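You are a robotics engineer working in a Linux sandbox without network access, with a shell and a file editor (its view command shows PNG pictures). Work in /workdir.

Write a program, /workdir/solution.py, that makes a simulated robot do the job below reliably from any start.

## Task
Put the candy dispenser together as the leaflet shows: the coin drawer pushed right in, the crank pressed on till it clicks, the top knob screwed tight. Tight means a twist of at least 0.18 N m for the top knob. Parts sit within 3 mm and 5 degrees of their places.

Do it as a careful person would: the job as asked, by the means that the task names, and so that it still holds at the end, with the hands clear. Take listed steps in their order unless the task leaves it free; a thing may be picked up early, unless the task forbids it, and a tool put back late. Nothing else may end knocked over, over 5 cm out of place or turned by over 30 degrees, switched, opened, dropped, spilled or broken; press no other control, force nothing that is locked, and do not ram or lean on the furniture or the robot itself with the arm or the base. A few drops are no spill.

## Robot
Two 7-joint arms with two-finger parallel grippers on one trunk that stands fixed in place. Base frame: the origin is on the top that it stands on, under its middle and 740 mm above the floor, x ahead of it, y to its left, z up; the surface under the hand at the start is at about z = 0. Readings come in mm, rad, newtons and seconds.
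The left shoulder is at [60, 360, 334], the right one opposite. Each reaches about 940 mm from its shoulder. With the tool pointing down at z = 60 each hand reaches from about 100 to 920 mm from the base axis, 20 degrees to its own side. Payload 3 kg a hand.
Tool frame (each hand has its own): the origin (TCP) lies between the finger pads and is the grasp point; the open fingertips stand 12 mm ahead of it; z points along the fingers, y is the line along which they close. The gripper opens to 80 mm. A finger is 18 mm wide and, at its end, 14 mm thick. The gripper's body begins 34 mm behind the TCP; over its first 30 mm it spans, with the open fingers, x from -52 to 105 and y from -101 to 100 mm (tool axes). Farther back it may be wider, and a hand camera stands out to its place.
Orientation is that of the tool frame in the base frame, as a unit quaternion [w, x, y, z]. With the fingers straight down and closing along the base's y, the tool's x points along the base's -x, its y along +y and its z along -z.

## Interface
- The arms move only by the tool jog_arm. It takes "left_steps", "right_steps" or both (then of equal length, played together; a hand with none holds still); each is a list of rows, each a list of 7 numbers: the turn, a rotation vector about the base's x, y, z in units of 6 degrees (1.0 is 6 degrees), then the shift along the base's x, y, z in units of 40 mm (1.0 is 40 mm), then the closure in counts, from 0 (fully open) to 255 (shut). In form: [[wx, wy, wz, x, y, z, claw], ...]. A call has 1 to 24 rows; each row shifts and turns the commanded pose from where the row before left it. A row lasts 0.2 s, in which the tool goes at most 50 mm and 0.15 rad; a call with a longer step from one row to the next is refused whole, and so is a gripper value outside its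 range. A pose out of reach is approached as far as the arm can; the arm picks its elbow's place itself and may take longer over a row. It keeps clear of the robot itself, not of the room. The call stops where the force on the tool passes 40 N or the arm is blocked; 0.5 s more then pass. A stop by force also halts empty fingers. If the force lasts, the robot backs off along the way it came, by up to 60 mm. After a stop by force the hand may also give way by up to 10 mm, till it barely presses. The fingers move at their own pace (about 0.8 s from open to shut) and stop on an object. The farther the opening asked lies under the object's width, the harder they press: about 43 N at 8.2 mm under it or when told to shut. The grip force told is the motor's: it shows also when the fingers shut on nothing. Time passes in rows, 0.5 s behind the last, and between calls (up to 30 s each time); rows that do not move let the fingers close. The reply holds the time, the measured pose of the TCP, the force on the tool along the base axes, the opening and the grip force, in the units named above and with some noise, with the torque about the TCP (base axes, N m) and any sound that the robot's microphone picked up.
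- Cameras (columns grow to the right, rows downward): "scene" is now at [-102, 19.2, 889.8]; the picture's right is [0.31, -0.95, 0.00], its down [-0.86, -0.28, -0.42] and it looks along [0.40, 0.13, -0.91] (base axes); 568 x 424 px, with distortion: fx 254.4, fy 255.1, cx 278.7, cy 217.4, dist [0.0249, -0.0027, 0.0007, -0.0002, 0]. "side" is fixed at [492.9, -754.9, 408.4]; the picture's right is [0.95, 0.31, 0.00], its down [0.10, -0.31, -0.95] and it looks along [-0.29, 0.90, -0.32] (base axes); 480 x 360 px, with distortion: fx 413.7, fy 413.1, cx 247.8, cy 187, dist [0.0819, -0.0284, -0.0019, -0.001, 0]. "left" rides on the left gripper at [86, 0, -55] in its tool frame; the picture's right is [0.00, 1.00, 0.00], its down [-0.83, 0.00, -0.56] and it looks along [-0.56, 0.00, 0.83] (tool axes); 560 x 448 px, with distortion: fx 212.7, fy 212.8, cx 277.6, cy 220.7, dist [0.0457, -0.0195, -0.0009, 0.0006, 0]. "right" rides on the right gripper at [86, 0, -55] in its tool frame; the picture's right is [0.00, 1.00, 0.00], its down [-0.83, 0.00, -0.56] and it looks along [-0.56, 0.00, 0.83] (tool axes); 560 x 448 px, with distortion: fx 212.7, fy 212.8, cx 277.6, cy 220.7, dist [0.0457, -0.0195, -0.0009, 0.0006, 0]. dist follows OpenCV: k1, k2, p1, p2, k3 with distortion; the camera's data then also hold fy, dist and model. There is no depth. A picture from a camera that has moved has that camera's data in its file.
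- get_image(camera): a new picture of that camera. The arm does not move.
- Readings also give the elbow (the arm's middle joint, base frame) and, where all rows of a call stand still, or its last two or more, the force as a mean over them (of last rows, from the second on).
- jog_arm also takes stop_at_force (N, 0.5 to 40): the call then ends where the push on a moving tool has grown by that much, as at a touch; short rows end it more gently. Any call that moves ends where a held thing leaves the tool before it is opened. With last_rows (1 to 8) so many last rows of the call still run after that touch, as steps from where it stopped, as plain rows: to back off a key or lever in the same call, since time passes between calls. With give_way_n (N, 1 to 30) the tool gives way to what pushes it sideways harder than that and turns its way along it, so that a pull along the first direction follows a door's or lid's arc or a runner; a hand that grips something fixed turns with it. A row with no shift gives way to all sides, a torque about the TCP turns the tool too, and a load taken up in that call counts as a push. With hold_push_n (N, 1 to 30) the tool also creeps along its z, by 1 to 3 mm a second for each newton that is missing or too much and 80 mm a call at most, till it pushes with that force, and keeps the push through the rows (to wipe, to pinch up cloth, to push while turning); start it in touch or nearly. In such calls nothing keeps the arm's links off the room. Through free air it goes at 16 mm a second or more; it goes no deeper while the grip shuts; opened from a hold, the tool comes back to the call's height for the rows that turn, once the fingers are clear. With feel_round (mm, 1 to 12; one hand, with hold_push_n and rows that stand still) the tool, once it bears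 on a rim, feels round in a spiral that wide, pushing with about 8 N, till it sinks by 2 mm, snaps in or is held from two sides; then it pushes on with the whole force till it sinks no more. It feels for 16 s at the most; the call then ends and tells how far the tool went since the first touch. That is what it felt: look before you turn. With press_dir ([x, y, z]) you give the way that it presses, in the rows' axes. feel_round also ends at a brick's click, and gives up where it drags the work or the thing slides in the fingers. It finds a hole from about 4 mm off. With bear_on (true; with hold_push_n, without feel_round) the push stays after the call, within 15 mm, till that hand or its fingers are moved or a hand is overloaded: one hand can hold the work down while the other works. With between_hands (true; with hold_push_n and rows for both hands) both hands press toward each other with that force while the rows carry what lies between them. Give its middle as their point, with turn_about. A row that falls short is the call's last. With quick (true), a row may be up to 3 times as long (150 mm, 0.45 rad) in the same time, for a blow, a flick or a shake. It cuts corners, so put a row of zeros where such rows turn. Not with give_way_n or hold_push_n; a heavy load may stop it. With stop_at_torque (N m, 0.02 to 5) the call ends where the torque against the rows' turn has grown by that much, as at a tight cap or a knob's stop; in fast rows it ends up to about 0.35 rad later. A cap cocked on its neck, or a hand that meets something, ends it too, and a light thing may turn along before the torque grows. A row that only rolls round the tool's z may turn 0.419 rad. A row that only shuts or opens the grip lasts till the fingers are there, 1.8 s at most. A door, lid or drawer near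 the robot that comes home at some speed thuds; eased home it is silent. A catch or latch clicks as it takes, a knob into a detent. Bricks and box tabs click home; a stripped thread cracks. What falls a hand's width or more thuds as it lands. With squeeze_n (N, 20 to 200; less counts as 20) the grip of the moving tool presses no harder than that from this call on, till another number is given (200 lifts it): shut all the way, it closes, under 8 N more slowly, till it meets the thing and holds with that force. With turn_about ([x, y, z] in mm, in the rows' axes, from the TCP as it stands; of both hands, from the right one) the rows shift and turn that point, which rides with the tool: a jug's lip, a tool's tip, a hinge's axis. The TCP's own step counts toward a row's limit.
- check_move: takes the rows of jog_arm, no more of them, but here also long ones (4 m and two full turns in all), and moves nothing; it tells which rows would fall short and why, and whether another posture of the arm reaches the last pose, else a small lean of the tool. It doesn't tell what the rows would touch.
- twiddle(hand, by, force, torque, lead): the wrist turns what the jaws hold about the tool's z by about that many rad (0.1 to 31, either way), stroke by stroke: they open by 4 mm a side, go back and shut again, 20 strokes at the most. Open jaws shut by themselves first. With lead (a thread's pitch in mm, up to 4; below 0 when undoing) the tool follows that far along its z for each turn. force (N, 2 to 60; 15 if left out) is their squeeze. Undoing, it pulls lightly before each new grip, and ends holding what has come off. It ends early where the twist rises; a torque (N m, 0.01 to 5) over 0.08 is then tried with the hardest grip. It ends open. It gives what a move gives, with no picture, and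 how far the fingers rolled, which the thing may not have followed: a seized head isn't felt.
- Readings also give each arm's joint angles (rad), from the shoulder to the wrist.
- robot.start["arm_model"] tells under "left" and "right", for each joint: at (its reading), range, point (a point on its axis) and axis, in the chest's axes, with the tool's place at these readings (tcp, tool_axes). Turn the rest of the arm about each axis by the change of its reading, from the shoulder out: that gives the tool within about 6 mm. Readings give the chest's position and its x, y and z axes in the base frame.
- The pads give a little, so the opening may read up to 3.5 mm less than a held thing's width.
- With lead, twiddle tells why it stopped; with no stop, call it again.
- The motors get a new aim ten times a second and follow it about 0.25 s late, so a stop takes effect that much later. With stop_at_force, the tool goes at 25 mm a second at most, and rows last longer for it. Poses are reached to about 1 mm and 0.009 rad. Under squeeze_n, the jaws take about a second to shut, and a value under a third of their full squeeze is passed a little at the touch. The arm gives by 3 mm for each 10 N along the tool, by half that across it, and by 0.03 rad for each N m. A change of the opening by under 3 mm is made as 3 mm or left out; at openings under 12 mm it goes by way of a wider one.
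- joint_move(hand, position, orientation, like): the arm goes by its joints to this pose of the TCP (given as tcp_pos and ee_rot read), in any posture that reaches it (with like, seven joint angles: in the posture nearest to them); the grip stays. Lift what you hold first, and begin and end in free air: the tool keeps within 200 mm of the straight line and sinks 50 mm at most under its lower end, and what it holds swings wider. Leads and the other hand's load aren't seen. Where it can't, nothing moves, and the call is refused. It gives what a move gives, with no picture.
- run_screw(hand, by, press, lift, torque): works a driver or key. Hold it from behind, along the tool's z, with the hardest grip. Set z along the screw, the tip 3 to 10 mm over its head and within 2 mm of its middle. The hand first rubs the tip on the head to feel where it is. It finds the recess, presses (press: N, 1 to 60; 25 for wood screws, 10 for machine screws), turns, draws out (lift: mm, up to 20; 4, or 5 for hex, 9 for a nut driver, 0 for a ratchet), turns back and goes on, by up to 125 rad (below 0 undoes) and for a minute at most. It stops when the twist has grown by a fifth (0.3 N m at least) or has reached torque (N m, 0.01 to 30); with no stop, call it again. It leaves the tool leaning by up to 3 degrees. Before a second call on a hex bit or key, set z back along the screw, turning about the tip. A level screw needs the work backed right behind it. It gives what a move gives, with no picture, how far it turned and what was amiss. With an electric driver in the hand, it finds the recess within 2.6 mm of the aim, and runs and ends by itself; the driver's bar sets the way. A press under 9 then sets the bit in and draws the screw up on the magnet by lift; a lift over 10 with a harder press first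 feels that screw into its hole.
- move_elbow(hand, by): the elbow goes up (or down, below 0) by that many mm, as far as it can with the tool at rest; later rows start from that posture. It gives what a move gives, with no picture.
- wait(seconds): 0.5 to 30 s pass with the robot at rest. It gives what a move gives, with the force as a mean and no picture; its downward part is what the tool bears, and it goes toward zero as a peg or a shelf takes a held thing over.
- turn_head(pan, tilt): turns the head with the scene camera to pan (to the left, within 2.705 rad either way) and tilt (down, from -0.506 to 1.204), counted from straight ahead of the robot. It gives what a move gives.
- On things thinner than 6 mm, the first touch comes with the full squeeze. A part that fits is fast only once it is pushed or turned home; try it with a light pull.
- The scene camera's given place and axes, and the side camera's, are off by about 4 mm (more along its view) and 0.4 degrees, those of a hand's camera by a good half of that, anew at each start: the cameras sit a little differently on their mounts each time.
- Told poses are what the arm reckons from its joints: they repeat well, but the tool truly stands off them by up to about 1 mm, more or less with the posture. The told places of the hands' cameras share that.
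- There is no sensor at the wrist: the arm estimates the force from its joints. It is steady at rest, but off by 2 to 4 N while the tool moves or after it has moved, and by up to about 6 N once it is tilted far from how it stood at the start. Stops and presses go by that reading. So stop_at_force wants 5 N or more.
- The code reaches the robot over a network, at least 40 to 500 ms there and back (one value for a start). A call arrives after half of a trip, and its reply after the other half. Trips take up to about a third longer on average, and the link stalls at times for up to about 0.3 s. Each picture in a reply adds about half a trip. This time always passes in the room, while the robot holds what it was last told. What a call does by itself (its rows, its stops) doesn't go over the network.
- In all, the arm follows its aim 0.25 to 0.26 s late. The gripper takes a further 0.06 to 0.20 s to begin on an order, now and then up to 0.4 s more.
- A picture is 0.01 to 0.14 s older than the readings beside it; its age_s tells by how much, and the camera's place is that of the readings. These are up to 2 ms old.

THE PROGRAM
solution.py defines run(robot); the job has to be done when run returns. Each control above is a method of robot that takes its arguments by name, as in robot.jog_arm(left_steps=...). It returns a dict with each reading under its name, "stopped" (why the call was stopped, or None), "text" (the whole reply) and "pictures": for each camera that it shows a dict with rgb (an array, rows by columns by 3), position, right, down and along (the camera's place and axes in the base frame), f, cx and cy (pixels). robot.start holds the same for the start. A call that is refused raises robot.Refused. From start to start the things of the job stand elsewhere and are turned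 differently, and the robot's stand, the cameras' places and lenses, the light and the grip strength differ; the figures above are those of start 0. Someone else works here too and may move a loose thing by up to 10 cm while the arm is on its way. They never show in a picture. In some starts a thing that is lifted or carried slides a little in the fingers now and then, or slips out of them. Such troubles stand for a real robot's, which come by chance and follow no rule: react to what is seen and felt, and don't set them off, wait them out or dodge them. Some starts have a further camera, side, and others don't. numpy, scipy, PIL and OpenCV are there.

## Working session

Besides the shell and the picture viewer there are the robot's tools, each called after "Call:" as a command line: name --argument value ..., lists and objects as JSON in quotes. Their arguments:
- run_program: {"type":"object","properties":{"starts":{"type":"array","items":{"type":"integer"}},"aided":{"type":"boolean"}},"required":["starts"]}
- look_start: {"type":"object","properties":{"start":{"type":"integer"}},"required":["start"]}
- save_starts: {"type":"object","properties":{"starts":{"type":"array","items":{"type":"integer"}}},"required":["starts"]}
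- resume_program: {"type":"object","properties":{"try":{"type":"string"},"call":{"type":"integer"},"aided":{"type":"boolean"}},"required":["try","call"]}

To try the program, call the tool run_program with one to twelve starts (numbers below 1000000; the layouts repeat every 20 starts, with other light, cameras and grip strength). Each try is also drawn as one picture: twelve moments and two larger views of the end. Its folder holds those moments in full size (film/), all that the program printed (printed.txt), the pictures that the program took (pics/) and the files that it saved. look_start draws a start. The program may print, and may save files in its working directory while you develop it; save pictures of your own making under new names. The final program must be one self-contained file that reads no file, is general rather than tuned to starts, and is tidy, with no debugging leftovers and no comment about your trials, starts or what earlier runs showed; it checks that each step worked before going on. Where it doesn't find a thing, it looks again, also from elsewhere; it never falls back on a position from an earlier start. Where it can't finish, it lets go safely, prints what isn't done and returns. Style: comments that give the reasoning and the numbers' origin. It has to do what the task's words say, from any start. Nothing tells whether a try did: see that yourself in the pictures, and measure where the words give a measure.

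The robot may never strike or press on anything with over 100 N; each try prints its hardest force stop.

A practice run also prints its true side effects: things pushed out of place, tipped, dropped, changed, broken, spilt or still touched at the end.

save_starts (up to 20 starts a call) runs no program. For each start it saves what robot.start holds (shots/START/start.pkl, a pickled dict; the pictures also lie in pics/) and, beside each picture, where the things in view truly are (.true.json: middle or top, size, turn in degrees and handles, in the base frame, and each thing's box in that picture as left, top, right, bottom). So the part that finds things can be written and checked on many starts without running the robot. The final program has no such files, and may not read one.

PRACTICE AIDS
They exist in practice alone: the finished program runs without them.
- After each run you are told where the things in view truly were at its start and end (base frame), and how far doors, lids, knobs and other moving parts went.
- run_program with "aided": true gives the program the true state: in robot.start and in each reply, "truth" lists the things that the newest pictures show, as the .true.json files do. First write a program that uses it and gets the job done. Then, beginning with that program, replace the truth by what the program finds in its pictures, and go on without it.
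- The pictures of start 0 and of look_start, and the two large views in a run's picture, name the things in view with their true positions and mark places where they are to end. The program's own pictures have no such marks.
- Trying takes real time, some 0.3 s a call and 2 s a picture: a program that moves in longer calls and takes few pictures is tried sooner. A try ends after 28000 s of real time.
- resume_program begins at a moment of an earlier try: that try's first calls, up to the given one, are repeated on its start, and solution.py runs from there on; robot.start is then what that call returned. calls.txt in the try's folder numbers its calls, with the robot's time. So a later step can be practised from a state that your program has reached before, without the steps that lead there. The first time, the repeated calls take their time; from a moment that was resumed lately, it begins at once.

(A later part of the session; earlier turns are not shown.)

```bash
cd /workdir && sed -n 305,358p src/40_motion.py; cat src/70_grips.py src/75_plans.py
```

```text
        rows = [self.row(end[:3, 3] - start[:3, 3], turn_vector(end[:3, :3] @ start[:3, :3].T))
                for start, end in zip(poses, poses[1:])]
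        return "would fall short" not in self.rig.robot.check_move(**{f"{self.name}_steps": rows})["text"]

    def free_room(self, joints):
        """How much room the whole arm has in these postures."""
        tools, blocks = self.chain.frames(joints)[0], self.rig.blocks()
        return np.min([self.hand_room(tools, self.gap, self.load, blocks), self.berth(tools, self.gap) + 12.0,
                       self.link_room(joints, self.gap, self.load, blocks, self.other.balls())], 0)

    def routes(self, goal):
        """Postures to pass on the way to `goal` such that the arm keeps well clear of everything, the best first."""
        start = self.joints
        random = np.random.default_rng(0).normal(size=(120, 7)) * np.linspace(0.0, 0.7, 120)[:, None]
        vias = np.clip((start + goal) / 2 + random, self.chain.low + 0.2, self.chain.high - 0.2)
        share = np.linspace(0.0, 1.0, 14)[:, None]
        paths = np.concatenate([start + share * (vias[:, None] - start), goal + share[::-1] * (vias[:, None] - goal)], 1)
        room = self.free_room(paths.reshape(-1, 7)).reshape(len(vias), -1)
        tools = self.chain.frames(paths.reshape(-1, 7))[0][:, :3, 3].reshape(len(vias), -1, 3)
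        # Near its ends the way needs no more room than they have themselves.
        wanted = np.minimum(np.minimum(room[0, 0] + 150 * np.abs(paths - start).max(2),
                                       room[0, -1] + 150 * np.abs(paths - goal).max(2)) - 3.0, 22.0)
        ends = tools[0, [0, -1]]
        within = (tools > np.minimum(ends.min(0), [150, -650, 330]) - 40) & (tools < np.maximum(ends.max(0), [700, 650, 750]) + 40)
        length = np.linalg.norm(vias - start, axis=1) + np.linalg.norm(vias - goal, axis=1)
        good = np.flatnonzero((room >= wanted).all(1) & within.all((1, 2)))
        return [vias[k] if k else None for k in good[np.argsort(length[good])]]

    def swing(self, goal):
        """Go straight in the joints. joint_move allows only so much of an arc, so a wide one is halved."""
        tools = self.chain.frames(self.joints + np.linspace(0.0, 1.0, 11)[:, None] * (goal - self.joints))[0]
        places = tools[:, :3, 3]
        chord = places[0] + np.linspace(0.0, 1.0, 11)[:, None] * (places[-1] - places[0])
        if np.linalg.norm(places - chord, axis=1).max() > 150.0 or places[:, 2].min() < chord[:, 2].min() - 35.0:
            self.swing((self.joints + goal) / 2)
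            self.swing(goal)
            return
        self.rig.call("joint_move", hand=self.name, position=places[-1].tolist(), like=goal.tolist(),
                      orientation=np.roll(Rotation.from_matrix(tools[-1, :3, :3]).as_quat(), 1).tolist())
        if self.rig.reply["stopped"] or np.abs(self.joints - goal).max() > 0.5:
            raise Trouble(f"the {self.name} arm did not get where it was sent")

    def travel(self, goal):
        """Go to a posture through free air; tells whether that was possible."""
        for attempt in range(4):
            if np.abs(self.joints - goal).max() < 0.02:
                return True
            routes = self.routes(goal)
            if len(routes) <= attempt:
                return False
            try:
                if routes[attempt] is not None:
                    self.swing(routes[attempt])
                self.swing(goal)


# ---------------------------------------------------------------------------
# How each part is held, and the way that it takes to its seat
# ---------------------------------------------------------------------------

HOVER = 65.0   # mm over a grip from which the hand's camera has the whole part in view
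ROD_OPENING = 44.0
THREADED = ("wheel", "guard", "dome", "knob")   # these have a hub, whose bore leaves the rod 0.3 mm a side
LEANS = (-33 * DEG, 53 * DEG)   # beyond these, the camera or the hand's back meets the table


class Grip:
    """The tool's pose in the part's frame, the opening to come with, and the width between the pads."""

    def __init__(self, tool, opening, width, cost=0.0):
        self.tool, self.opening, self.width, self.cost = tool, opening, width, cost


def over(point, floor, heading, lean):
    """A tool pose above `point` whose fingers' lowest corner (9 x 12.3 mm from the TCP) is at height `floor`."""
    return tool_pose([*point, floor + 12.3 * math.cos(lean) + 9.0 * abs(math.sin(lean))], heading, lean)


def crank_grips(frame):
    """Across the ends of its bar, so that the pads line it up. The leans are those that it has on the pin."""
    grips, middle = [], carry(frame, 21.3 * AHEAD)
    for twin in PARTS["crank"].twins:
        for lean in (33, 41, 60):
            tool = frame @ twin @ tool_pose([0.0, 0.0, 0.0], math.pi, lean * DEG)
            if tool[2, 2] < 0.0 and LEANS[0] < math.asin(tool[2, 0]) < LEANS[1]:
                tool = over(middle[:2], max(middle[2] - 11.0, 1.2), bearing(tool[:3, 0]), math.asin(tool[2, 0]))
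                grips.append(Grip(inverse(frame) @ tool, 70.0, 46.0))
    return grips


def round_grips(name, leans):
    """Rings are taken by their wall: they are wider than the jaws open, and the gasket would squash."""
    radius, floor, opening, width = {
        "wheel": (0.0, 10.5, 50.0, 22.0), "guard": (0.0, 4.0, 50.0, 22.0), "gasket": (44.5, 1.2, 32.0, 7.0),
        "globe": (0.0, 99.4, 80.0, 66.0), "ring": (37.6, 4.0, 30.0, 6.0), "dome": (0.0, 16.5, 56.0, 27.0),
        "knob": (0.0, 8.0, 56.0, 27.0)}[name]
    headings = (-90, 90) if radius else range(0, 120, 15) if name in ("wheel", "guard") else (0,)
    # The globe's neck is only 6 mm high, and a leaning finger touches it with a corner.
    grips = [Grip(over((radius, 0.0), floor, heading * DEG, lean * DEG), opening, width, abs(lean) / 12.0 * (name == "globe"))
             for heading in headings for lean in leans]
    if len(leans) > 1 and name in THREADED:
        # Close to an obstacle, a hub can be had with more lean, a little higher up, by the pads' lowest corners.
        grips += [Grip(over(-short * level(heading * DEG)[:2], max(floor, least), heading * DEG, lean * DEG), opening, width, 1.5)
                  for heading in headings for lean, short, least in ((-38, 0.0, 12.5), (57, 5.0, 8.5))]
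    return grips


def seating_grips(name, frame):
    """The grips with which the part, lying at `frame`, can be brought to its seat.

    The rod is longer than the fingers. With a lean of over 45 degrees it passes between the
    hand's body and its camera, so whatever has to go far down the rod is held that way.
    """
    if name == "drawer":
        return [Grip(over((19.0, 0.0), 1.8, math.pi, 45 * DEG), 44.0, 15.0)]
    if name == "crank":
        return crank_grips(frame)
    return round_grips(name, (47,) if name in ("wheel", "guard", "gasket") else (0,))


def fetching_grips(name, frame, leans):
    """The grips that are good enough to move the part to another place on the table."""
    if name == "drawer":     # by its handle, across its tray, or by its back wall
        holds = [((17.0, 0.0), 1.8, 0, 44.0, 15.0), ((-20.0, 0.0), 3.0, 0, 80.0, 58.0), ((-53.0, 0.0), 6.0, 90, 24.0, 3.0)]
    elif name == "crank":    # by the ends of its bar, or across one of them
        middle, _, height = carry(resting(frame), 21.3 * AHEAD)
        holds = [((middle, 0.0), max(height - 9.0, 1.2), 0, 70.0, 46.0)]
        holds += [((middle, side * 19.0), max(height - 9.0, 1.2), 90, 40.0, 13.0) for side in (-1, 1)]
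    else:
        return round_grips(name, leans)
    to_part = inverse(resting(frame))
    return [Grip(to_part @ over(point, floor, (heading + side) * DEG, lean * DEG), opening, width, cost=0.4 * k)
            for k, (point, floor, heading, opening, width) in enumerate(holds) for side in (0, 180) for lean in leans
            # Fingers on the drawer's handle must not lean over its front plate.
            if not (name == "drawer" and k == 0 and lean * math.cos(side * DEG) > 16)]


def resting(frame):
    """The same height and tilt, but at the origin, with the y axis (which is level) along y."""
    return pose(frame[2, 3] * UP, spin(math.pi / 2 - bearing(frame[:3, 1])) @ frame[:3, :3])


# How high over its seat a part is let go: where the rod would reach the hand, or a finger the base.
LET_GO = {"wheel": 72.0, "guard": 56.0, "gasket": 2.5, "globe": 0.0, "ring": 3.0, "dome": 0.0, "knob": 0.0}


def route(name):
    """The part's poses in the base's frame, from where it waits while the base is measured to where it is let go."""
    seat = PARTS[name].seat
    if name == "drawer":   # it passes the crank's pin by 8 mm; the hand's back would meet the base on the last 22 mm
        return [shifted(seat, [76.0, 0.0, 35.0]), shifted(seat, [76.0, 0.0, -seat[2, 3]]),
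                shifted(seat, 60.0 * AHEAD), shifted(seat, 22.0 * AHEAD)]
    if name == "crank":
        return [shifted(seat, 50.0 * AHEAD), shifted(seat, 16.0 * AHEAD), seat]
    return [shifted(seat, (ROD_TOP + 20.0 - seat[2, 3]) * UP), shifted(seat, LET_GO[name] * UP)]


def pick_ways(tool, load):
    """Straight down to a grip or, for a leaning hand, also along its fingers, under what overhangs."""
    hover, back = shifted(tool, HOVER * UP), tool @ pose(-170.0 * UP)
    ways = [[overhead(hover, load), overhead(hover, load), hover, tool]]
    if tool[2, 2] > -0.95:
        ways.append([overhead(back, load), back, tool @ pose(-HOVER * UP), tool])
    return ways


def lookouts(tool, base):
    """Two poses beside `tool` from which the camera sees the rod past the load, from ways 90 degrees apart."""
    camera = tool @ MOUNT
    ahead = level(bearing(camera[:3, 2]))
    shift = (base[:3, 3] - camera[:3, 3]) * [1.0, 1.0, 0.0] - 50.0 * ahead
    return [shifted(tool, shift + side * 52.0 * np.cross(UP, ahead)) for side in (-1, 1)]


def rod_tools(base, leans):
    """Tool poses on the rod. At this height its end stays 12 mm short of the hand's body."""
    return [tool_pose(carry(base, 246.0 * UP), heading * DEG, lean * DEG)
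            for heading in range(0, 360, 30) for lean in leans]


def pushing_tool(base, out):
    """The pose at which the shut fingertips touch the drawer's handle while it is `out` mm short of home."""
    return base @ shifted(PARTS["drawer"].seat, (22.6 + out) * AHEAD) @ seating_grips("drawer", None)[0].tool


def seat_way(name, base, twin, held):
    """The tool's way when it holds the part at `held` and sets it turned by `twin`."""
    tools = [base @ stop @ twin @ inverse(held) for stop in route(name)]
    load = load_balls(name, held)
    if name in ("drawer", "crank"):   # the drawer hides the base from above, unless it is tipped aside
        lookout = tools[0] @ pose(rotation=turn(-32 * DEG * ASIDE * (name == "drawer")))
        return [overhead(lookout, load), overhead(tools[0], load), *tools]
    tools = lookouts(tools[0], base) + tools
    return [overhead(tools[0], load), *tools]


# ---------------------------------------------------------------------------
# Choosing the arm, the grip and, where need be, a better place for a part
# ---------------------------------------------------------------------------

def grouped(grips):
    """The grips that come with the same opening, so that they can be planned together."""
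    return [[grip for grip in grips if grip.opening == opening] for opening in {grip.opening for grip in grips}]


def pick_plans(rig, name, frame, grips, arms=None):
    """Plans that come down on the part at `frame`, the best first. Each tells its grip."""
    twins = [pose()] if name == "crank" else PARTS[name].twins
    found = []
    for group in grouped(grips):
        offers = [(way, grip) for grip in group for twin in twins
                  for way in pick_ways(frame @ twin @ grip.tool, load_balls(name, inverse(grip.tool)))]
        for plan in rig.plans([way for way, _ in offers], arms, gap=group[0].opening, load=NO_LOAD,
                              blocks=rig.blocks((name,))):
            plan.grip = offers[plan.index][1]
            plan.cost += plan.grip.cost
            found.append(plan)
    return sorted(found, key=lambda plan: plan.cost)


def grasping_plans(rig, name, enough=0.0):
    """Plans that get hold of the part in any way. Further leans are tried till one costs less than `enough`."""
    frame, found = rig.places[name], []
    for leans in ((0,), (-27, -14, 15, 30, 42, 51), (-32, -21, -7, 7, 22, 36, 46)):
        found += pick_plans(rig, name, frame, fetching_grips(name, frame, leans))
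        if found and min(plan.cost for plan in found) < (enough if len(leans) == 1 else 4.0):
            break
    return sorted(found, key=lambda plan: plan.cost)


def holding_plans(rig, work, base):
    """Plans for the other arm to take the rod while the arm of `work` is on the last stretch of its way."""
    worker = work.arm.balls(work.path[-3:])
    ways = [[overhead(tool @ pose(-60.0 * UP)), tool @ pose(-60.0 * UP), tool] for tool in rod_tools(base, (-25, 0, 30))]
    return work.arm.other.plans(ways, ROD_OPENING, NO_LOAD, rig.blocks(("base", "crank")), worker, rig.base_blocks(base))


def seat_plans(rig, name, base, held, width, arms=None):
    """Plans that bring the part, held at `held`, to its seat. Each tells how the part is turned there."""
    twins = PARTS[name].twins
    found = rig.plans([seat_way(name, base, twin, held) for twin in twins], arms, gap=width + 16.0,
                      load=load_balls(name, held), blocks=rig.blocks((name, "base")), tall=rig.base_blocks(base))
    for plan in found:
        plan.twin = twins[plan.index]
    if name == "crank":
        found = [plan for arm in rig.arms for plan in [plan for plan in found if plan.arm is arm][:3]]
        for plan in found:
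            plan.cost += min((hold.cost for hold in holding_plans(rig, plan, base)), default=math.inf)
        found = sorted((plan for plan in found if plan.cost < math.inf), key=lambda plan: plan.cost)
    return found


def seating_costs(rig, name, frame, base):
    """What it costs to seat the part, for each pair of an arm and a grip that can do it."""
    costs = {}
    for grip in seating_grips(name, frame):
        for plan in seat_plans(rig, name, base, inverse(grip.tool), grip.width)[::-1]:
            costs[plan.arm, grip] = plan.cost
    return costs


def direct_plans(rig, name, frame, costs):
    """Plans that pick the part up at `frame` such that it can be seated without a change of grip."""
    found = []
    for arm in rig.arms:
        for plan in pick_plans(rig, name, frame, [grip for user, grip in costs if user is arm], [arm]):
            plan.cost += costs[arm, plan.grip]
            found.append(plan)
    return sorted(found, key=lambda plan: plan.cost)


def free_spots(rig, name, near, reserved):
    """Places on the table with room round them and within easy reach, the best first."""
    spots = np.array([(x, y, 0.0) for x in range(170, 620, 30) for y in range(-540, 541, 30)])
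    spots = spots[rig.on_table(spots, 90.0)]
    blocks = rig.blocks((name,)) + rig.fixed + list(reserved)
    size = np.max(np.linalg.norm(PARTS[name].balls[:, :2], axis=1) + PARTS[name].balls[:, 3])
    for_part = room_left(spots[:, None] + 5 * UP, np.array([size]), blocks)
    for_hand = room_left(spots[:, None] + 90 * UP, np.zeros(1), blocks, enough=190.0)
    reach = np.min([np.linalg.norm((spots - arm.chain.points[1])[:, :2], axis=1) for arm in rig.arms], 0)
    merit = (np.minimum(for_part, 50.0) + 0.6 * np.minimum(for_hand, 190.0) - 0.5 * np.maximum(400.0 - reach, 0.0)
             - 0.04 * np.linalg.norm(spots[:, :2] - near[:2], axis=1))
    chosen = []
    for k in np.argsort(-merit):
        if for_part[k] > 18.0 and all(np.linalg.norm(spots[k] - spot) > 65.0 for spot in chosen):
            chosen.append(spots[k])
    return chosen[:14]


def turns_on_table(name, frame, spot):
    """The poses in which the part can be laid down at that spot, as it lies now but turned."""
    count = 12 if name in ("drawer", "crank") else 1
    return [shifted(twin @ resting(frame), spot) for twin in spins(count)]


def fetch_plans(rig, name, base, reserved):
    """Plans that pick the part up to lay it where a direct plan works. Each tells that pose."""
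    frame, picks = rig.places[name], {}
    costs = seating_costs(rig, name, frame, base)
    for plan in grasping_plans(rig, name) if costs else []:
        picks.setdefault((plan.arm, plan.grip), plan)
    picks = [plan for arm in rig.arms for plan in [plan for plan in picks.values() if plan.arm is arm][:4]]
    found = []
    for tried, spot in enumerate(free_spots(rig, name, frame[:3, 3], reserved) if picks else []):
        for goal in turns_on_table(name, frame, spot):
            onward = direct_plans(rig, name, goal, costs)
            for pick in picks if onward else []:
                for plan in pick_plans(rig, name, goal, [pick.grip], [pick.arm])[:1]:
                    option = Plan(pick.arm, pick.index, pick.way, pick.path, pick.cost + plan.cost + onward[0].cost)
                    option.grip, option.goal = pick.grip, goal
                    found.append(option)
        if found and min(plan.cost for plan in found) < min(pick.cost for pick in picks) + 1.0 + 0.7 * tried:
            break
    return sorted(found, key=lambda plan: plan.cost)
```

```bash
cd /workdir && cat src/77_station.py src/80_steps.py
```

```text
# ---------------------------------------------------------------------------
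# Where the base is worked on
# ---------------------------------------------------------------------------

BASE_RADIUS = 80.0   # to its corners
BASE_LIFT = 8.0      # it is carried so low that a slip does no harm


class Station:
    """A pose for the base, and the parts that must be moved out of the way first."""

    def __init__(self, frame, hindering, cost):
        self.frame, self.hindering, self.cost = frame, hindering, cost

    def reserved(self, rig):
        """The room that the base needs on its way there, and the hand and wrist before its front."""
        way = [between(rig.places["base"], self.frame, share) for share in np.linspace(0.0, 1.0, 8)]
        return ([block(frame, radius=BASE_RADIUS + 10.0, top=30.0) for frame in way] + rig.base_blocks(self.frame)
                + [block(self.frame, (150, 150), 0, 30.0, (210, 0))])


def picking_cost(rig, name):
    """What it costs to get hold of the part at all. Mostly an upright hand will do."""
    return min((plan.cost for plan in grasping_plans(rig, name, enough=1.5)), default=math.inf)


def working_cost(rig, base, hindering=()):
    """How awkward the work is with the base at that pose; infinite if some of it cannot be done."""
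    present, cost = rig.places, 0.0
    rig.places = {name: frame for name, frame in present.items() if name not in hindering} | {"base": base}
    try:
        # The gasket goes deepest down the rod and the globe is the bulkiest: where they can be seated, all can.
        for name in ("drawer", "crank", "gasket", "globe"):
            if name in present and cost < math.inf:
                cost += min(seating_costs(rig, name, present[name], base).values(), default=math.inf)
        for name, frame in rig.places.items():
            if name in PARTS and apart(frame, base)[0] < 230.0 and cost < math.inf:
                cost += 0.3 * picking_cost(rig, name)
    finally:
        rig.places = present
    return cost


def stations(rig):
    """Stations at which a hand can get before the base's front, the most promising first."""
    present = rig.places["base"][:3, 3]
    spots = np.array([present] + [(x, y, 0.0) for x in range(210, 600, 25) for y in range(-500, 501, 25)])
    spots = spots[rig.on_table(spots, 130.0) & (np.linalg.norm(spots - present, axis=1) < 420.0)]
    ways = present + np.linspace(0.0, 1.0, 16)[:, None] * (spots[:, None] - present)
    frames = np.array([[shifted(twin, spot) for twin in spins(24)] for spot in spots])
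    held = inverse(seating_grips("drawer", None)[0].tool)
    tools, load = frames @ route("drawer")[1] @ inverse(held), load_balls("drawer", held)

    def in_the_way(blocks, of_hand=True):
        room = room_left(ways[:, :, None], np.array([BASE_RADIUS]), blocks)
        # The base may stand close to a thing where it is, so long as it moves away from it.
        blocked = (room < np.minimum(room[:, :1] - 1.0, 10.0)).any(1) | (room[:, -1] < 15.0)
        return blocked[:, None] | (of_hand & (rig.arms[0].hand_room(tools, 32.0, load, blocks) < 8.0))

    fixed = rig.blocks(("base", *PARTS))
    costs = np.where(in_the_way(fixed + rig.fixed) | ~rig.on_table(tools[..., :3, 3], 20.0), math.inf,
                     np.linalg.norm(spots - present, axis=1)[:, None] / 200.0)
    hinders = {name: in_the_way(rig.blocks_of(name), name != "drawer") for name in rig.places if name in PARTS}
    for name, hindered in hinders.items():
        costs[hindered] += (6.0 if name == "globe" else 2.0) + 0.3 * picking_cost(rig, name)   # a dropped globe rolls away
    order = [k for k in zip(*np.unravel_index(np.argsort(costs, None), costs.shape)) if costs[k] < math.inf]
    found = {}
    for first in range(0, len(order), 300):
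        batch = order[first:first + 300]
        if len(found) > 60 and costs[batch[0]] > sorted(found.values())[30]:
            break
        for plan in rig.plans([[tools[k]] for k in batch], gap=32.0, load=load, blocks=fixed):
            found.setdefault(batch[plan.index], costs[batch[plan.index]] + 3.0 * plan.cost)
    return [Station(frames[k], [name for name in hinders if hinders[name][k]], costs[k])
            for k in sorted(found, key=found.get)]


def carrying_plans(rig, goal):
    """Plans that take the base by its rod and set it down at `goal`."""
    present, ways = rig.places["base"], []
    for tool in rod_tools(present, (0,)):
        end = goal @ inverse(present) @ tool
        ways.append([overhead(tool), tool, shifted(tool, BASE_LIFT * UP), shifted(end, BASE_LIFT * UP), end, overhead(end)])
    return rig.plans(ways, gap=ROD_OPENING, load=NO_LOAD, blocks=rig.blocks(("base",)))


def best_station(rig, content):
    """The best station; None if the work costs less than `content` where the base is, or nothing is better."""
    least, best, tried = working_cost(rig, rig.places["base"]), None, []
    log("here", least)  #DBG
    for station in stations(rig) if least > content else []:
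        if any(np.all(np.less(apart(station.frame, other), (40.0, 0.3))) for other in tried):
            continue
        tried.append(station.frame)
        plans = carrying_plans(rig, station.frame)
        cost = station.cost + plans[0].cost + working_cost(rig, station.frame, station.hindering) if plans else math.inf
        log("station", station.frame[:2, 3], round(bearing(station.frame[:3, 0]) / DEG), station.hindering, round(station.cost, 1), round(cost, 1))  #DBG
        if cost + 1.0 < least:
            least, best = cost + 1.0, station
        if least < 5.0 + 0.6 * len(tried):
            break
    if least == math.inf:
        raise Trouble("there is no place for the base at which the hands can work")
    return best


# ---------------------------------------------------------------------------
# Taking a part, laying it down, and moving the base
# ---------------------------------------------------------------------------

def measure_lying(name, views, guess):
    """The pose of a part on the table: only its place and its turn about the upright are open."""
    rest, edges = resting(guess), PARTS[name].edges
    to_part = inverse(rest)
    turns = 0.2 if len(PARTS[name].twins) < 24 else 0.0
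    found = best_fit(views, lambda eye, up: edges(carry(to_part, eye), rest[2, :3]).placed(rest), guess @ to_part,
                     [6.0, 6.0, 0.02, 0.0, 0.0, turns], reach=(9, 6, 4, 2.5, 1.5, 1.5))
    return Fit(found.frame @ rest, found.support, found.count)


def measure_held(arm, view):
    """Where the part sits in the hand. Between flat pads it can slide along them and turn about their line."""
    edges, held, to_part = PARTS[arm.holds].edges, arm.held, inverse(arm.held)

    def shape(eye, up):
        return edges(carry(to_part, eye), to_part[:3, :3] @ up).placed(held)

    spread = [1.5, 0.3, 1.5, 0.01, 0.03, 0.01]
    found = fit([view], shape, view.tool, spread, reach=(4, 2.5, 1.5, 1.5))
    starts = [(x, 0.0, z, 0.0, swing, 0.0) for x, z, swing in (
        (4, 0, 0), (-4, 0, 0), (0, 4, 0), (0, -3, 0), (0, 8, 0), (0, 0, 0.15), (0, 0, -0.15), (0, 0, 0.35), (0, 0, -0.35))]
    slid = max((fit([view], shape, nudged(view.tool, np.array(start)), 3 * np.array(spread)) for start in starts),
               key=lambda other: other.support)
    log("in hand", arm.holds, arm.gap, *[(round(f.support, 2), f.count, (inverse(view.tool) @ f.frame)[:3, 3], turn_vector((inverse(view.tool) @ f.frame)[:3, :3]) / DEG) for f in (found, slid)], at=(arm.holds, view.tool @ held))  #DBG
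    if slid.support > found.support + (0.3 if arm.holds == "crank" else 0.15):   # its chrome shows few true edges
        found = slid
    frame = found.frame @ held
    if arm.holds in ("wheel", "guard"):   # a round hub can also roll between them
        frame = fit([view], edges, frame, [0.3, 0.3, 0.3, 0.0, 0.0, 0.2], reach=(9, 6, 4, 2.5, 1.5, 1.5)).frame
    return inverse(view.tool) @ frame


def check_grip(arm, view):
    """Follow a small slide of the part in the fingers; after a large one, its way must be planned anew."""
    held, arm.held = arm.held, measure_held(arm, view)
    if any(np.greater(apart(held, arm.held), (6.0, 0.1))):
        raise Trouble("it slid in the fingers")


def come_down(arm, tool, back=UP):
    """Go on to a pose against the way `back`, the last stretch by feel; gives how far short of it something was met."""
    arm.advance(shifted(tool, 26.0 * unit(back)), pace=1.5 * SLOW, rest=1)
    arm.way_back.insert(0, arm.tool)
    short = arm.creep(tool, force=8.0, pace=2.5)
    if not short and not arm.holds and apart(arm.tool, tool)[0] > 0.7:
        arm.settle(tool)
    return short


def shut_on(rig, arm, name, grip, tool):
    """Shut the jaws on a part for which `tool` is the exact pose.

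    They line it up between them, so the hand's small error counts only along the pads.
    """
    error = inverse(arm.tool) @ tool
    arm.held = pose(error[:3, 3] * [1.0, 0.0, 1.0], turn(turn_vector(error[:3, :3]) * ASIDE)) @ inverse(grip.tool)
    if not arm.seize(name, grip.width):
        raise Trouble("the jaws did not shut on it")
    del rig.places[name], rig.missing[name]


def take(rig, name, plans):
    """Pick the part up by the best of the plans, after a close look. Gives that plan."""
    plan = rig.begin(plans)
    arm, (top, above, hover, tool) = plan.arm, plan.way
    log("take", name, arm.name, "lean", round(math.asin(tool[2, 0]) / DEG), "cost", plan.cost)  #DBG
    arm.set_gap(plan.grip.opening)
    arm.follow(top, rest=2)
    check_place(rig, arm.look(), name)
    rig.missing[name] = rig.places[name][:3, 3]
    arm.advance(above)
    arm.advance(hover, rest=2)
    view = arm.look()
    found = measure_lying(name, [view], rig.places[name])
    log("lying", name, found.support, found.count, at=(name, found.frame))  #DBG
    if found.support < 0.35 and not check_place(rig, view, name):   # dark edges in shadow show badly
        raise Trouble("it is not where it was")
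    back, tool = (hover - tool)[:3, 3], found.frame @ inverse(rig.places[name]) @ tool
    rig.places[name] = arm.came_from = found.frame
    if come_down(arm, tool, back) > 1.0:
        raise Trouble("a finger met something on the way down")
    shut_on(rig, arm, name, plan.grip, tool)
    arm.back_off()
    return plan


def lay_down(rig, arm, goals):
    """Lay what the hand holds on the table, at the first of these poses that it can get to."""
    name = arm.holds
    twins = [pose()] if name == "crank" else PARTS[name].twins
    offers = (rig.plans([way for twin in twins for way in pick_ways(goal @ twin @ inverse(arm.held), arm.load)], [arm],
                        gap=arm.gap + 20.0, load=NO_LOAD, blocks=rig.blocks()) for goal in goals)
    _, above, hover, tool = rig.begin(next(filter(None, offers), [])).way
    arm.advance(above)
    arm.advance(hover)
    if come_down(arm, shifted(tool, 0.5 * UP), (hover - tool)[:3, 3]) > 14.0:
        raise Trouble("something lies where it was to be laid down")
    rig.places[name] = tool @ arm.held
    arm.release()
    arm.back_off()


def put_back(rig, arm):
    """Lay what the hand holds where it came from, or else on any free spot."""
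    name, frame = arm.holds, arm.came_from
    spots = free_spots(rig, name, frame[:3, 3], Station(rig.places["base"], [], 0.0).reserved(rig))
    goals = [goal for spot in spots for goal in turns_on_table(name, frame, spot)]
    lay_down(rig, arm, [frame] * (rig.setbacks < 3) + goals)


def move_part(rig, name, base, reserved=()):
    """Lay the part where it can be picked up with a grip that seats it. Neighbours that hem it in go first."""
    frame = rig.places[name]
    distances = {other: apart(rig.places[other], frame)[0] for other in rig.places if other in PARTS and other != name}
    neighbours = sorted((other for other in distances if distances[other] < 200.0), key=distances.get)
    plans = fetch_plans(rig, name, base, reserved)
    while neighbours and not plans:
        other = neighbours.pop(0)
        aside = fetch_plans(rig, other, base, [*reserved, block(frame, radius=150.0, top=30.0)])
        if aside:
            plan = take(rig, other, aside)
            lay_down(rig, plan.arm, [plan.goal])
            plans = fetch_plans(rig, name, base, reserved)
    plan = take(rig, name, plans)
    lay_down(rig, plan.arm, [plan.goal])


def pick_up(rig, name):
    """Take the part with a grip that can seat it. Gives the arm."""
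    for _ in range(3):
        costs = seating_costs(rig, name, rig.places[name], rig.places["base"])
        plans = direct_plans(rig, name, rig.places[name], costs)
        if plans:
            return take(rig, name, plans).arm
        if costs:
            move_part(rig, name, rig.places["base"])
        else:
            place_base(rig)
    raise Trouble("no grip on it would bring it to its seat")


def carry_base(rig, goal):
    """Take the base by its rod and set it down at `goal`."""
    plan = rig.begin(carrying_plans(rig, goal))
    arm, (top, tool, lifted, arrived, end, above_end), planned = plan.arm, plan.way, rig.places["base"]
    arm.set_gap(ROD_OPENING)
    arm.follow(top, rest=2)
    shift = (measure_base(rig, [arm.look()]) - planned)[:3, 3]
    rig.missing["base"] = planned[:3, 3]
    come_down(arm, shifted(tool, shift))
    if not arm.seize("base", 6.0):
        raise Trouble("the jaws did not shut on the base's rod")
    arm.way_back, rig.missing["base"] = [], goal[:3, 3]
    arm.settle(shifted(lifted, shift), pace=SLOW / 2)   # the arm gives under its weight
    arm.follow(arrived, pace=1.5 * SLOW, rest=1)
    arm.follow(end, pace=CREEP)
    rig.places["base"] = goal
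    arm.release()
    arm.back_off()
    find_again(rig, "base")   # it may have turned in the grip


def place_base(rig):
    """See that the base stands where the hands can get at its front and over its rod."""
    for content in (5.0, 9.0, 14.0):
        station = best_station(rig, content)
        if station is None:
            return
        for name in station.hindering:
            move_part(rig, name, station.frame, station.reserved(rig))
        if any(np.greater(apart(station.frame, rig.places["base"]), (10.0, 0.1))):
            carry_base(rig, station.frame)
```

```bash
cd /workdir && cat src/85_front.py src/87_stack.py src/90_run.py; cat dev/log.py
```

```text
# ---------------------------------------------------------------------------
# The drawer and the crank
# ---------------------------------------------------------------------------

def come_before(rig, plan):
    """Come down before the base's front to the third pose of the plan, with a look from the first and one from there."""
    arm, planned = plan.arm, rig.places["base"]
    arm.follow(plan.way[0], rest=2)
    move = measure_base(rig, [arm.past_load(arm.look())]) @ inverse(planned)
    arm.follow(move @ plan.way[1], rest=1)
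    arm.advance(move @ plan.way[2], pace=BRISK, rest=2)
    view = arm.look()
    measure_base(rig, [arm.past_load(view)])
    return view


def hold_base(rig, work):
    """Press the base down by its rod with the other hand: alone, it slides at about 8 N."""
    plan = rig.begin(holding_plans(rig, work, rig.places["base"]))
    arm, (_, hover, tool) = plan.arm, plan.way
    log("holder", arm.name, "lean", round(math.asin(tool[2, 0]) / DEG), plan.cost)  #DBG
    arm.set_gap(ROD_OPENING)
    arm.follow(plan.way[0])
    if come_down(arm, tool, (hover - tool)[:3, 3]) > 3.0 or not arm.seize("base", 6.0):
        raise Trouble("the other hand did not get hold of the rod")
    arm.jog([arm.row()] * 8, hold_push_n=25.0, press_dir=[0.0, 0.0, -1.0], bear_on=True)


def clear_out(rig):
    """Take the hands away from the work. One that holds the base waits till the other is off the front."""
    for arm in rig.arms:
        if arm.other.holds == "base" and arm.way_back and apart(arm.tool, arm.way_back[0])[0] < 70.0:
            arm.follow(arm.way_back.pop(0), pace=SLOW)
    for arm in sorted(rig.arms, key=lambda arm: -arm.tool[2, 3]):
        if arm.holds == "base":
            arm.relax(-UP)
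            arm.holds = None
            arm.grip(ROD_OPENING)
        try:
            arm.back_off()
        except Trouble:   # where the robot will not go straight on, its joints may find a way
            if rig.reply["stopped"] or not rig.park(arm):
                raise
            arm.way_back = []


def insert_drawer(rig, arm):
    """Feed the drawer into its slot as far as the hand can go."""
    grip = seating_grips("drawer", None)[0]
    come_before(rig, rig.begin(seat_plans(rig, "drawer", rig.places["base"], arm.held, arm.gap, [arm])))
    waiting = [arm.tool] + arm.way_back

    # The slot leaves a millimetre. Gripped anew on the table before it, the drawer is level and at a known height.
    doorstep = rig.places["base"] @ route("drawer")[1]
    if come_down(arm, shifted(doorstep @ inverse(arm.held), 0.7 * UP)) > 20.0:
        raise Trouble("something lies before the base")
    rig.places["drawer"], rig.missing["drawer"] = doorstep, doorstep[:3, 3]
    arm.release()
    view = arm.look()
    lying = measure_lying("drawer", [view], doorstep)
    log("doorstep", lying.support, (inverse(doorstep) @ lying.frame)[:3, 3], at=("drawer", lying.frame))  #DBG
    base = measure_base(rig, [view.past(load_balls("drawer", doorstep))])
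    tool = doorstep @ pose((inverse(doorstep) @ lying.frame)[0, 3] * AHEAD) @ grip.tool
    arm.follow(shifted(tool, 5.0 * UP), pace=SLOW / 2)
    arm.settle(tool, pace=CREEP)
    shut_on(rig, arm, "drawer", grip, tool)

    # It is aimed at the middle of the slot's play, and where it catches, a little beside that.
    arm.follow(shifted(arm.tool, PARTS["drawer"].seat[2, 3] * UP), pace=SLOW / 2)
    for aside, rise in ((0.0, 0.7), (0.0, 0.7), (0.0, 1.4), (0.9, 0.7), (-0.9, 0.7), (0.0, 0.1)):
        before, deep = (base @ shifted(stop, [0.0, aside, rise]) @ inverse(arm.held) for stop in route("drawer")[2:])
        arm.settle(before)
        arm.way_back = [before] + waiting
        short = arm.creep(deep, pace=1.3)
        stood, base = base, measure_base(rig, [arm.past_load(arm.look())])
        log("deep", short, apart(stood, base)[0], arm.tool[2, 3] - tool[2, 3], at=("drawer", arm.tool @ arm.held))  #DBG
        if short + apart(stood, base)[0] < 12.0:
            arm.release()
            rig.built.append("drawer")
            return arm.back_off()
    raise Trouble("it did not go into its slot")


def push_drawer(rig):
    """Push the drawer home with the shut fingertips, and measure how far it went."""
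    start, end = pushing_tool(rig.places["base"], 40.0), pushing_tool(rig.places["base"], 0.0)
    plan = rig.begin(rig.plans([[overhead(start), overhead(start), start, end]], gap=0.0, load=NO_LOAD,
                               blocks=rig.blocks(("base",)), tall=rig.base_blocks(rig.places["base"])))
    arm = plan.arm
    arm.set_gap(0.0)
    come_before(rig, plan)
    if rig.setbacks:
        hold_base(rig, plan)
    arm.settle(pushing_tool(rig.places["base"], 36.0))
    arm.way_back.insert(0, arm.tool)
    # Pushed 5 mm too far, the base yields: it slides, and the drawer is sure to be at its stop.
    arm.creep(pushing_tool(rig.places["base"], -5.0), force=30.0 if rig.setbacks else 15.0)
    base = measure_base(rig, [arm.look()])
    out = (arm.tool - pushing_tool(base, 0.0))[:3, 3] @ base[:3, 0]
    log("out", out, arm.force, at=("drawer", base @ PARTS["drawer"].seat))  #DBG
    clear_out(rig)
    if abs(out) > 2.5:
        raise Trouble("it did not go right in")


def press_crank(rig, arm):
    """Press the crank onto its pin till it clicks, while the other hand holds the base."""
    plan = rig.begin(seat_plans(rig, "crank", rig.places["base"], arm.held, arm.gap, [arm]))
    come_before(rig, plan)
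    hold_base(rig, plan)
    view = arm.look()
    base = measure_base(rig, [arm.past_load(view)])
    check_grip(arm, view)
    before, seat = (base @ stop @ plan.twin @ inverse(arm.held) for stop in route("crank")[1:])
    inward = -base[:3, 0]
    arm.settle(before)
    arm.way_back.insert(0, before)
    rig.sounds = ""
    # The catch is met 1.2 mm short of home; a touch long before that is the pin's end.
    short = arm.creep(shifted(seat, 3.0 * inward), force=8.0, pace=1.0) - 3.0
    log("on pin", short, at=("crank", arm.tool @ arm.held))  #DBG
    if short > 4.5:
        arm.jog([arm.row()] * 8, hold_push_n=12.0, feel_round=4.0, press_dir=inward.tolist())
        short = (seat - arm.tool)[:3, 3] @ inward
        log("felt round", short, at=("crank", arm.tool @ arm.held))  #DBG
    for force in (14.0, 22.0, 30.0, 38.0):
        if short < 4.5 and not rig.clicked():
            arm.feel((4.0 + 0.3 * force) * inward, force, pace=0.7)   # the arm gives by 0.3 mm a newton
            log("push", force, rig.clicked())  #DBG
    if not rig.clicked():
        raise Trouble("it did not click")
    arm.relax(inward)
    arm.release()
    rig.built.append("crank")
    arm.way_back[0] = shifted(arm.tool, -40.0 * inward)
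    clear_out(rig)


# ---------------------------------------------------------------------------
# The parts that go over the rod
# ---------------------------------------------------------------------------

THREAD_START = 264.5   # the knob's height when it is set on; tight, it is 5.5 turns lower


def sight_rod(rig, arm, plan):
    """Look at the base and the held part from both lookouts. Gives the base's frame, moved to where the rod's end is."""
    views = []
    for lookout in plan.way[1:3]:
        arm.follow(lookout, pace=BRISK, rest=2)
        views.append(arm.look())
    clear = [arm.past_load(view) for view in views]
    base = measure_base(rig, clear)
    bottom = 260.0 if "dome" in rig.built else 232.0
    rod = fit(clear, lambda eye, up: rod_edges(eye, up, bottom), base, [1.5, 1.5, 0.0, 0.0, 0.0, 0.0], (4, 2.5, 1.5, 1.5))
    log("rod", (rod.frame - base)[:3, 3], rod.support, rod.count)  #DBG
    check_grip(arm, views[-1])
    return rod.frame if rod.support > 0.3 else base


def stack(rig, arm):
    """Bring the part down over the rod, and let it go."""
    name = arm.holds
    plan = rig.begin(seat_plans(rig, name, rig.places["base"], arm.held, arm.gap, [arm]))
    base = sight_rod(rig, arm, plan)
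    seat = PARTS[name].seat @ plan.twin
    last = THREAD_START if name == "knob" else seat[2, 3] + LET_GO[name]

    def tool_at(height):
        return shifted(base @ seat, (height - seat[2, 3]) * UP) @ inverse(arm.held)

    arm.follow(tool_at(ROD_TOP + 20.0), pace=BRISK)
    if name in THREADED:
        arm.settle(tool_at(ROD_TOP + 4.0))
        height = ROD_TOP - 10.0 + arm.creep(tool_at(ROD_TOP - 10.0), pace=1.0)
        log("threading", height, at=(name, arm.tool @ arm.held))  #DBG
        if height > ROD_TOP - 1.7:
            raise Trouble("its bore missed the rod")
        short = 0.0 if name == "knob" else arm.creep(tool_at(last), force=8.0, pace=2.0 if name == "dome" else 4.0)
    else:
        arm.follow(tool_at(last + 20.0), pace=1.5 * SLOW, rest=2)
        view = arm.look()
        if name != "ring":   # which goes on the globe, not on the base
            base = measure_base(rig, [arm.past_load(view)])
        check_grip(arm, view)
        arm.settle(tool_at(last + 10.0))
        short = arm.creep(tool_at(last))
    log("down", short, at=(name, arm.tool @ arm.held))  #DBG
    if short > 3.0 and name not in ("wheel", "guard"):   # these two slide down the rod by themselves
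        raise Trouble("it stopped short of its seat")
    let_go = arm.tool
    arm.release()
    rig.missing[name] = base[:3, 3]
    arm.follow(shifted(let_go, 65.0 * UP), pace=BRISK, rest=2, gently=16.0)
    if not sits(rig, name, arm.look()):
        if name not in ("wheel", "guard") and come_down(arm, let_go) < 3.0 and arm.seize(name, arm.width):
            del rig.missing[name]
        raise Trouble("it does not sit on its seat")
    rig.built.append(name)
    del rig.missing[name]
    arm.back_off()


def sits(rig, name, view, tight=False):
    """Whether the part shows on its seat. The fit is good to 3 mm; where the part is absent, its support stays under 0.17."""
    seat = rig.places["base"] @ (pose(THREAD_START * UP) if name == "knob" and not tight else PARTS[name].seat)
    if name == "gasket":   # its edges look like those of the empty groove, but it covers the groove's red
        points = carry(seat, [44.5 * level(angle) + 9.4 * UP for angle in np.arange(48) * 7.5 * DEG])
        pixels = view.pixels(points[~view.hidden(points)])
        log("seated gasket", view.sample(pixels[None], colour_kinds(view)["red"]).mean(), at=(name, seat))  #DBG
        return len(pixels) > 0 and view.sample(pixels[None], colour_kinds(view)["red"]).mean() < 0.2
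    found = fit([view], PARTS[name].edges, seat, [1.5, 1.5, 3.0, 0.03, 0.03, 0.2 * (name in ("wheel", "guard"))])
    change = inverse(seat) @ found.frame
    log("seated", name, change[:3, 3], turn_vector(change[:3, :3]) / DEG, found.support, found.count, at=(name, seat))  #DBG
    return found.support > 0.2 and np.abs(change[:3, 3]).max() < 4.5 and tilt_of(change) < 5 * DEG


def twist(rig, arm, by, torque):
    """Turn the knob down by so many rad; tells whether that torque was reached first."""
    rig.call("twiddle", hand=arm.name, by=by, force=40.0, torque=torque, lead=1.0)
    log("twiddle", torque, rig.reply["fingers rolled"], rig.reply["stopped"], arm.tool[:3, 3], at=("knob", rig.places["base"] @ PARTS["knob"].seat))  #DBG
    return "rose to the torque" in (rig.reply["stopped"] or "")


def tighten_knob(rig):
    """Screw the knob down, and twist it to twice the torque that is asked for. The base would turn at 0.6 N m."""
    grip = seating_grips("knob", None)[0]
    plan = rig.begin(seat_plans(rig, "knob", rig.places["base"], inverse(grip.tool), grip.width))
    arm = plan.arm
    arm.set_gap(grip.width + 18.0)
    arm.follow(plan.way[0], rest=2)
    base = measure_base(rig, [arm.look()])
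    if come_down(arm, base @ pose(THREAD_START * UP) @ plan.twin @ grip.tool) > 3.0:
        raise Trouble("a finger met something on the way down")
    # It takes about 38 rad. The hand follows the thread, so after 48 it is set to the knob's height again.
    tight = any(twist(rig, arm, 12.0, 0.2) for _ in range(4)) and twist(rig, arm, 3.0, 0.4)
    arm.grip(grip.width + 18.0)
    arm.follow(shifted(arm.tool, 50.0 * UP), pace=BRISK, rest=2, gently=16.0)
    arm.way_back = []
    if not (tight and sits(rig, "knob", arm.look(), tight=True)):
        raise Trouble("the knob is not down and tight")
    arm.back_off()
    rig.park(arm)


# ---------------------------------------------------------------------------
# The job
# ---------------------------------------------------------------------------

TRIES = 10   # for each step


def put_on(rig, name):
    if name not in rig.built:
        arm = next((arm for arm in rig.arms if arm.holds == name), None) or pick_up(rig, name)
        {"drawer": insert_drawer, "crank": press_crank}.get(name, stack)(rig, arm)


def recover(rig):
    """After a setback: get the hands clear, and find what may have moved."""
    for arm in rig.arms:
        if not arm.holds and arm.claw == 255.0:
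            arm.release()
    clear_out(rig)
    for arm in rig.arms:
        # A part gets a second chance in the same grip; then it is taken anew.
        if arm.holds and (rig.setbacks % 2 == 0 or "base" in rig.missing):
            put_back(rig, arm)
    for name in sorted(rig.missing):
        # What was lost over the rod may have slid down onto its seat.
        over_rod = name in LET_GO and math.dist(rig.missing[name][:2], rig.places["base"][:2, 3]) < 60.0
        view = view_from(rig, rig.places["base"][:2, 3]) if over_rod and name not in rig.places else None
        if view and sits(rig, name, view):
            rig.built.append(name)
            del rig.missing[name]
        else:
            find_again(rig, name)


def give_up(rig):
    """Leave the hands empty and clear, as far as that can still be done."""
    for rig.setbacks in range(TRIES):
        try:
            clear_out(rig)
            for arm in rig.arms:
                if arm.holds:
                    put_back(rig, arm)
            return
        except (Trouble, rig.robot.Refused):
            continue


def persist(rig, step):
    """Do a step, if need be in several tries."""
    for arm in rig.arms:
        arm.barred = []
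    for rig.setbacks in range(TRIES):
        try:
            if rig.setbacks:
                recover(rig)
            return step(rig)
        except (Trouble, rig.robot.Refused) as trouble:
            log("SETBACK", trouble, dump=1)  #DBG
            reason = trouble
    raise Trouble(reason)


def run(robot):
    rig = Rig(robot)
    steps = [("looking over the table", survey), ("placing the base", place_base)]
    for name, part in PARTS.items():
        steps.append((f"putting on the {part.title}", lambda rig, name=name: put_on(rig, name)))
        if name == "drawer":
            steps.append(("pushing the drawer home", push_drawer))
    steps.append(("tightening the knob", tighten_knob))
    try:
        while steps:
            log("STEP", steps[0][0])  #DBG
            persist(rig, steps[0][1])
            del steps[0]
        print("The candy dispenser is put together.")
    except Trouble as trouble:
        print(f"Not done: {', '.join(title for title, _ in steps)}. It failed because {trouble}.")
        give_up(rig)
    log("END")  #DBG


import pickle,time
np.set_printoptions(precision=1,suppress=True,linewidth=200)
NAMES={'candy dispenser base':'base','coin drawer':'drawer','dispenser crank':'crank','dispensing wheel':'wheel','guard plate':'guard','globe gasket':'gasket','dispenser globe':'globe','top ring':'ring','dispenser dome':'dome','top knob':'knob','leaflet':'leaflet'}
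MID=dict(base=[3,0,134],drawer=[-14,0,11],crank=[14,0,0],wheel=[0,0,11],guard=[0,0,9],gasket=[0,0,4.7],globe=[0,0,52.5],ring=[0,0,5.5],dome=[0,0,14],knob=[0,0,13],leaflet=[0,0,133])
_S=dict(T={},n=0,rig=None,t0=time.process_time(),stamp={})
def log(*a,at=None,dump=None):
    g=_S['rig']
    if dump is not None:
        _S['d']=_S.get('d',0)+1; a=a+('[d%02d]'%_S['d'],)
        pickle.dump(dict(reply={k:v for k,v in g.reply.items() if k not in('pictures',)},start={k:v for k,v in g.robot.start.items() if k!='pictures'},places=g.places,built=g.built,missing=g.missing,table=g.table,setbacks=g.setbacks,
          arms=[{k:getattr(m,k) for k in('holds','held','width','came_from','way_back','barred','mount','claw')} for m in g.arms],plan=(dump.arm.name,dump.way,dump.path) if dump!=1 else None),open('d%02d.pkl'%_S['d'],'wb'))
    s=' '.join('%.2f'%x if isinstance(x,(float,np.floating)) else str(x) for x in a)
    if at and at[1] is not None and at[0] in _S['T']:
        n,F=at; t=_S['T'][n]; d=np.array(t['centre'])-carry(F,MID[n])
        s+=' | true-est %s'%d
        if n in('base','drawer','crank','wheel','guard'): s+=' yaw %.0f'%(wrap(t['yaw']*DEG-(90*DEG if n in('base','drawer','crank') else 0)-bearing(F[:3,1])+90*DEG,(120 if n in('wheel','guard') else 180 if n=='crank' else 360)*DEG)/DEG)
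        if _S['stamp'][n]!=_S['n']: s+=' (old)'
    print('%4.0f/%3.0f v%d'%(g.reply.get('clock',0) if g else 0,time.process_time()-_S['t0'],_S['n']),s,flush=True)
def _take(r):
    for t in r.get('truth',[]): _S['T'][NAMES[t['name']]]=t; _S['stamp'][NAMES[t['name']]]=_S['n']
_init=Rig.__init__
def _i(s,robot): _init(s,robot); _S['rig']=s; _take(robot.start)
Rig.__init__=_i
def _picture(s,cam):
    r=s.robot.get_image(camera=cam); _S['n']+=1; _take(r); return r['pictures'][cam]
Rig.picture=_picture
_call=Rig.call
def _c(s,name,**k):
    try: _call(s,name,**k)
    finally:
        with open('full.txt','a') as f:
            h=k.get('hand') or ('left' if 'left_steps' in k else 'right'); r=s.reply
            rows=k.get(h+'_steps'); o={a:b for a,b in k.items() if not a.endswith('_steps') and a not in('like','orientation','position','hand')}
            f.write('%.1f v%d %s %s %s %s | pos %s F %s M %s gap %s | %s\n'%(r.get('clock',0),_S['n'],name,h,'' if rows is None else '%d rows d=%s claw %.0f'%(len(rows),np.sum(rows,0)[3:6]*40,rows[-1][6]),o or '',r.get(h+'_tcp_pos'),r.get(h+'_wrist_force'),r.get(h+'_moment'),r.get(h+'_finger_gap'),r.get('stopped') or ''))
        if s.reply.get('truth'): _take(s.reply)
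        for l in s.reply['text'].split('\n'):
            if l.startswith('heard') or 'felt' in l or ('stopped' in l and 'as much as was asked' not in l and 'twist' not in l): log('   >',l[:200])
Rig.call=_c
_look=Arm.look
def _l(s):
    v=_look(s); g=s.rig
    pickle.dump(dict(arm=s.name,rgb=v.rgb,f=v.focal[0],fy=v.focal[1],cx=v.centre[0],cy=v.centre[1],dist=v.dist,camera=v.camera,tool=v.tool,gap=v.gap,holds=s.holds,held=s.held,places=dict(g.places),built=list(g.built),T={k:t for k,t in _S['T'].items() if _S['stamp'][k]==_S['n']},other=s.other.balls(),table=g.table),open('v%03d.pkl'%_S['n'],'wb'))
    return v
Arm.look=_l
_cf=Arm.can_follow
def _can(s,goals):
    rb=s.rig.robot; poses=[s.tool,*goals]
    rows=[s.row(e[:3,3]-b[:3,3],turn_vector(e[:3,:3]@b[:3,:3].T)) for b,e in zip(poses,poses[1:])]
    t=rb.check_move(**{f"{s.name}_steps":rows})['text']; ok="would fall short" not in t
    if not ok: log('   > check',s.name,goals[-1][:3,3],'head %.0f lean %.0f'%(bearing(goals[-1][:3,0])/DEG,math.asin(goals[-1][2,0])/DEG),s.joints,t.replace('\n',' ')[:330])
    return ok
Arm.can_follow=_can
```

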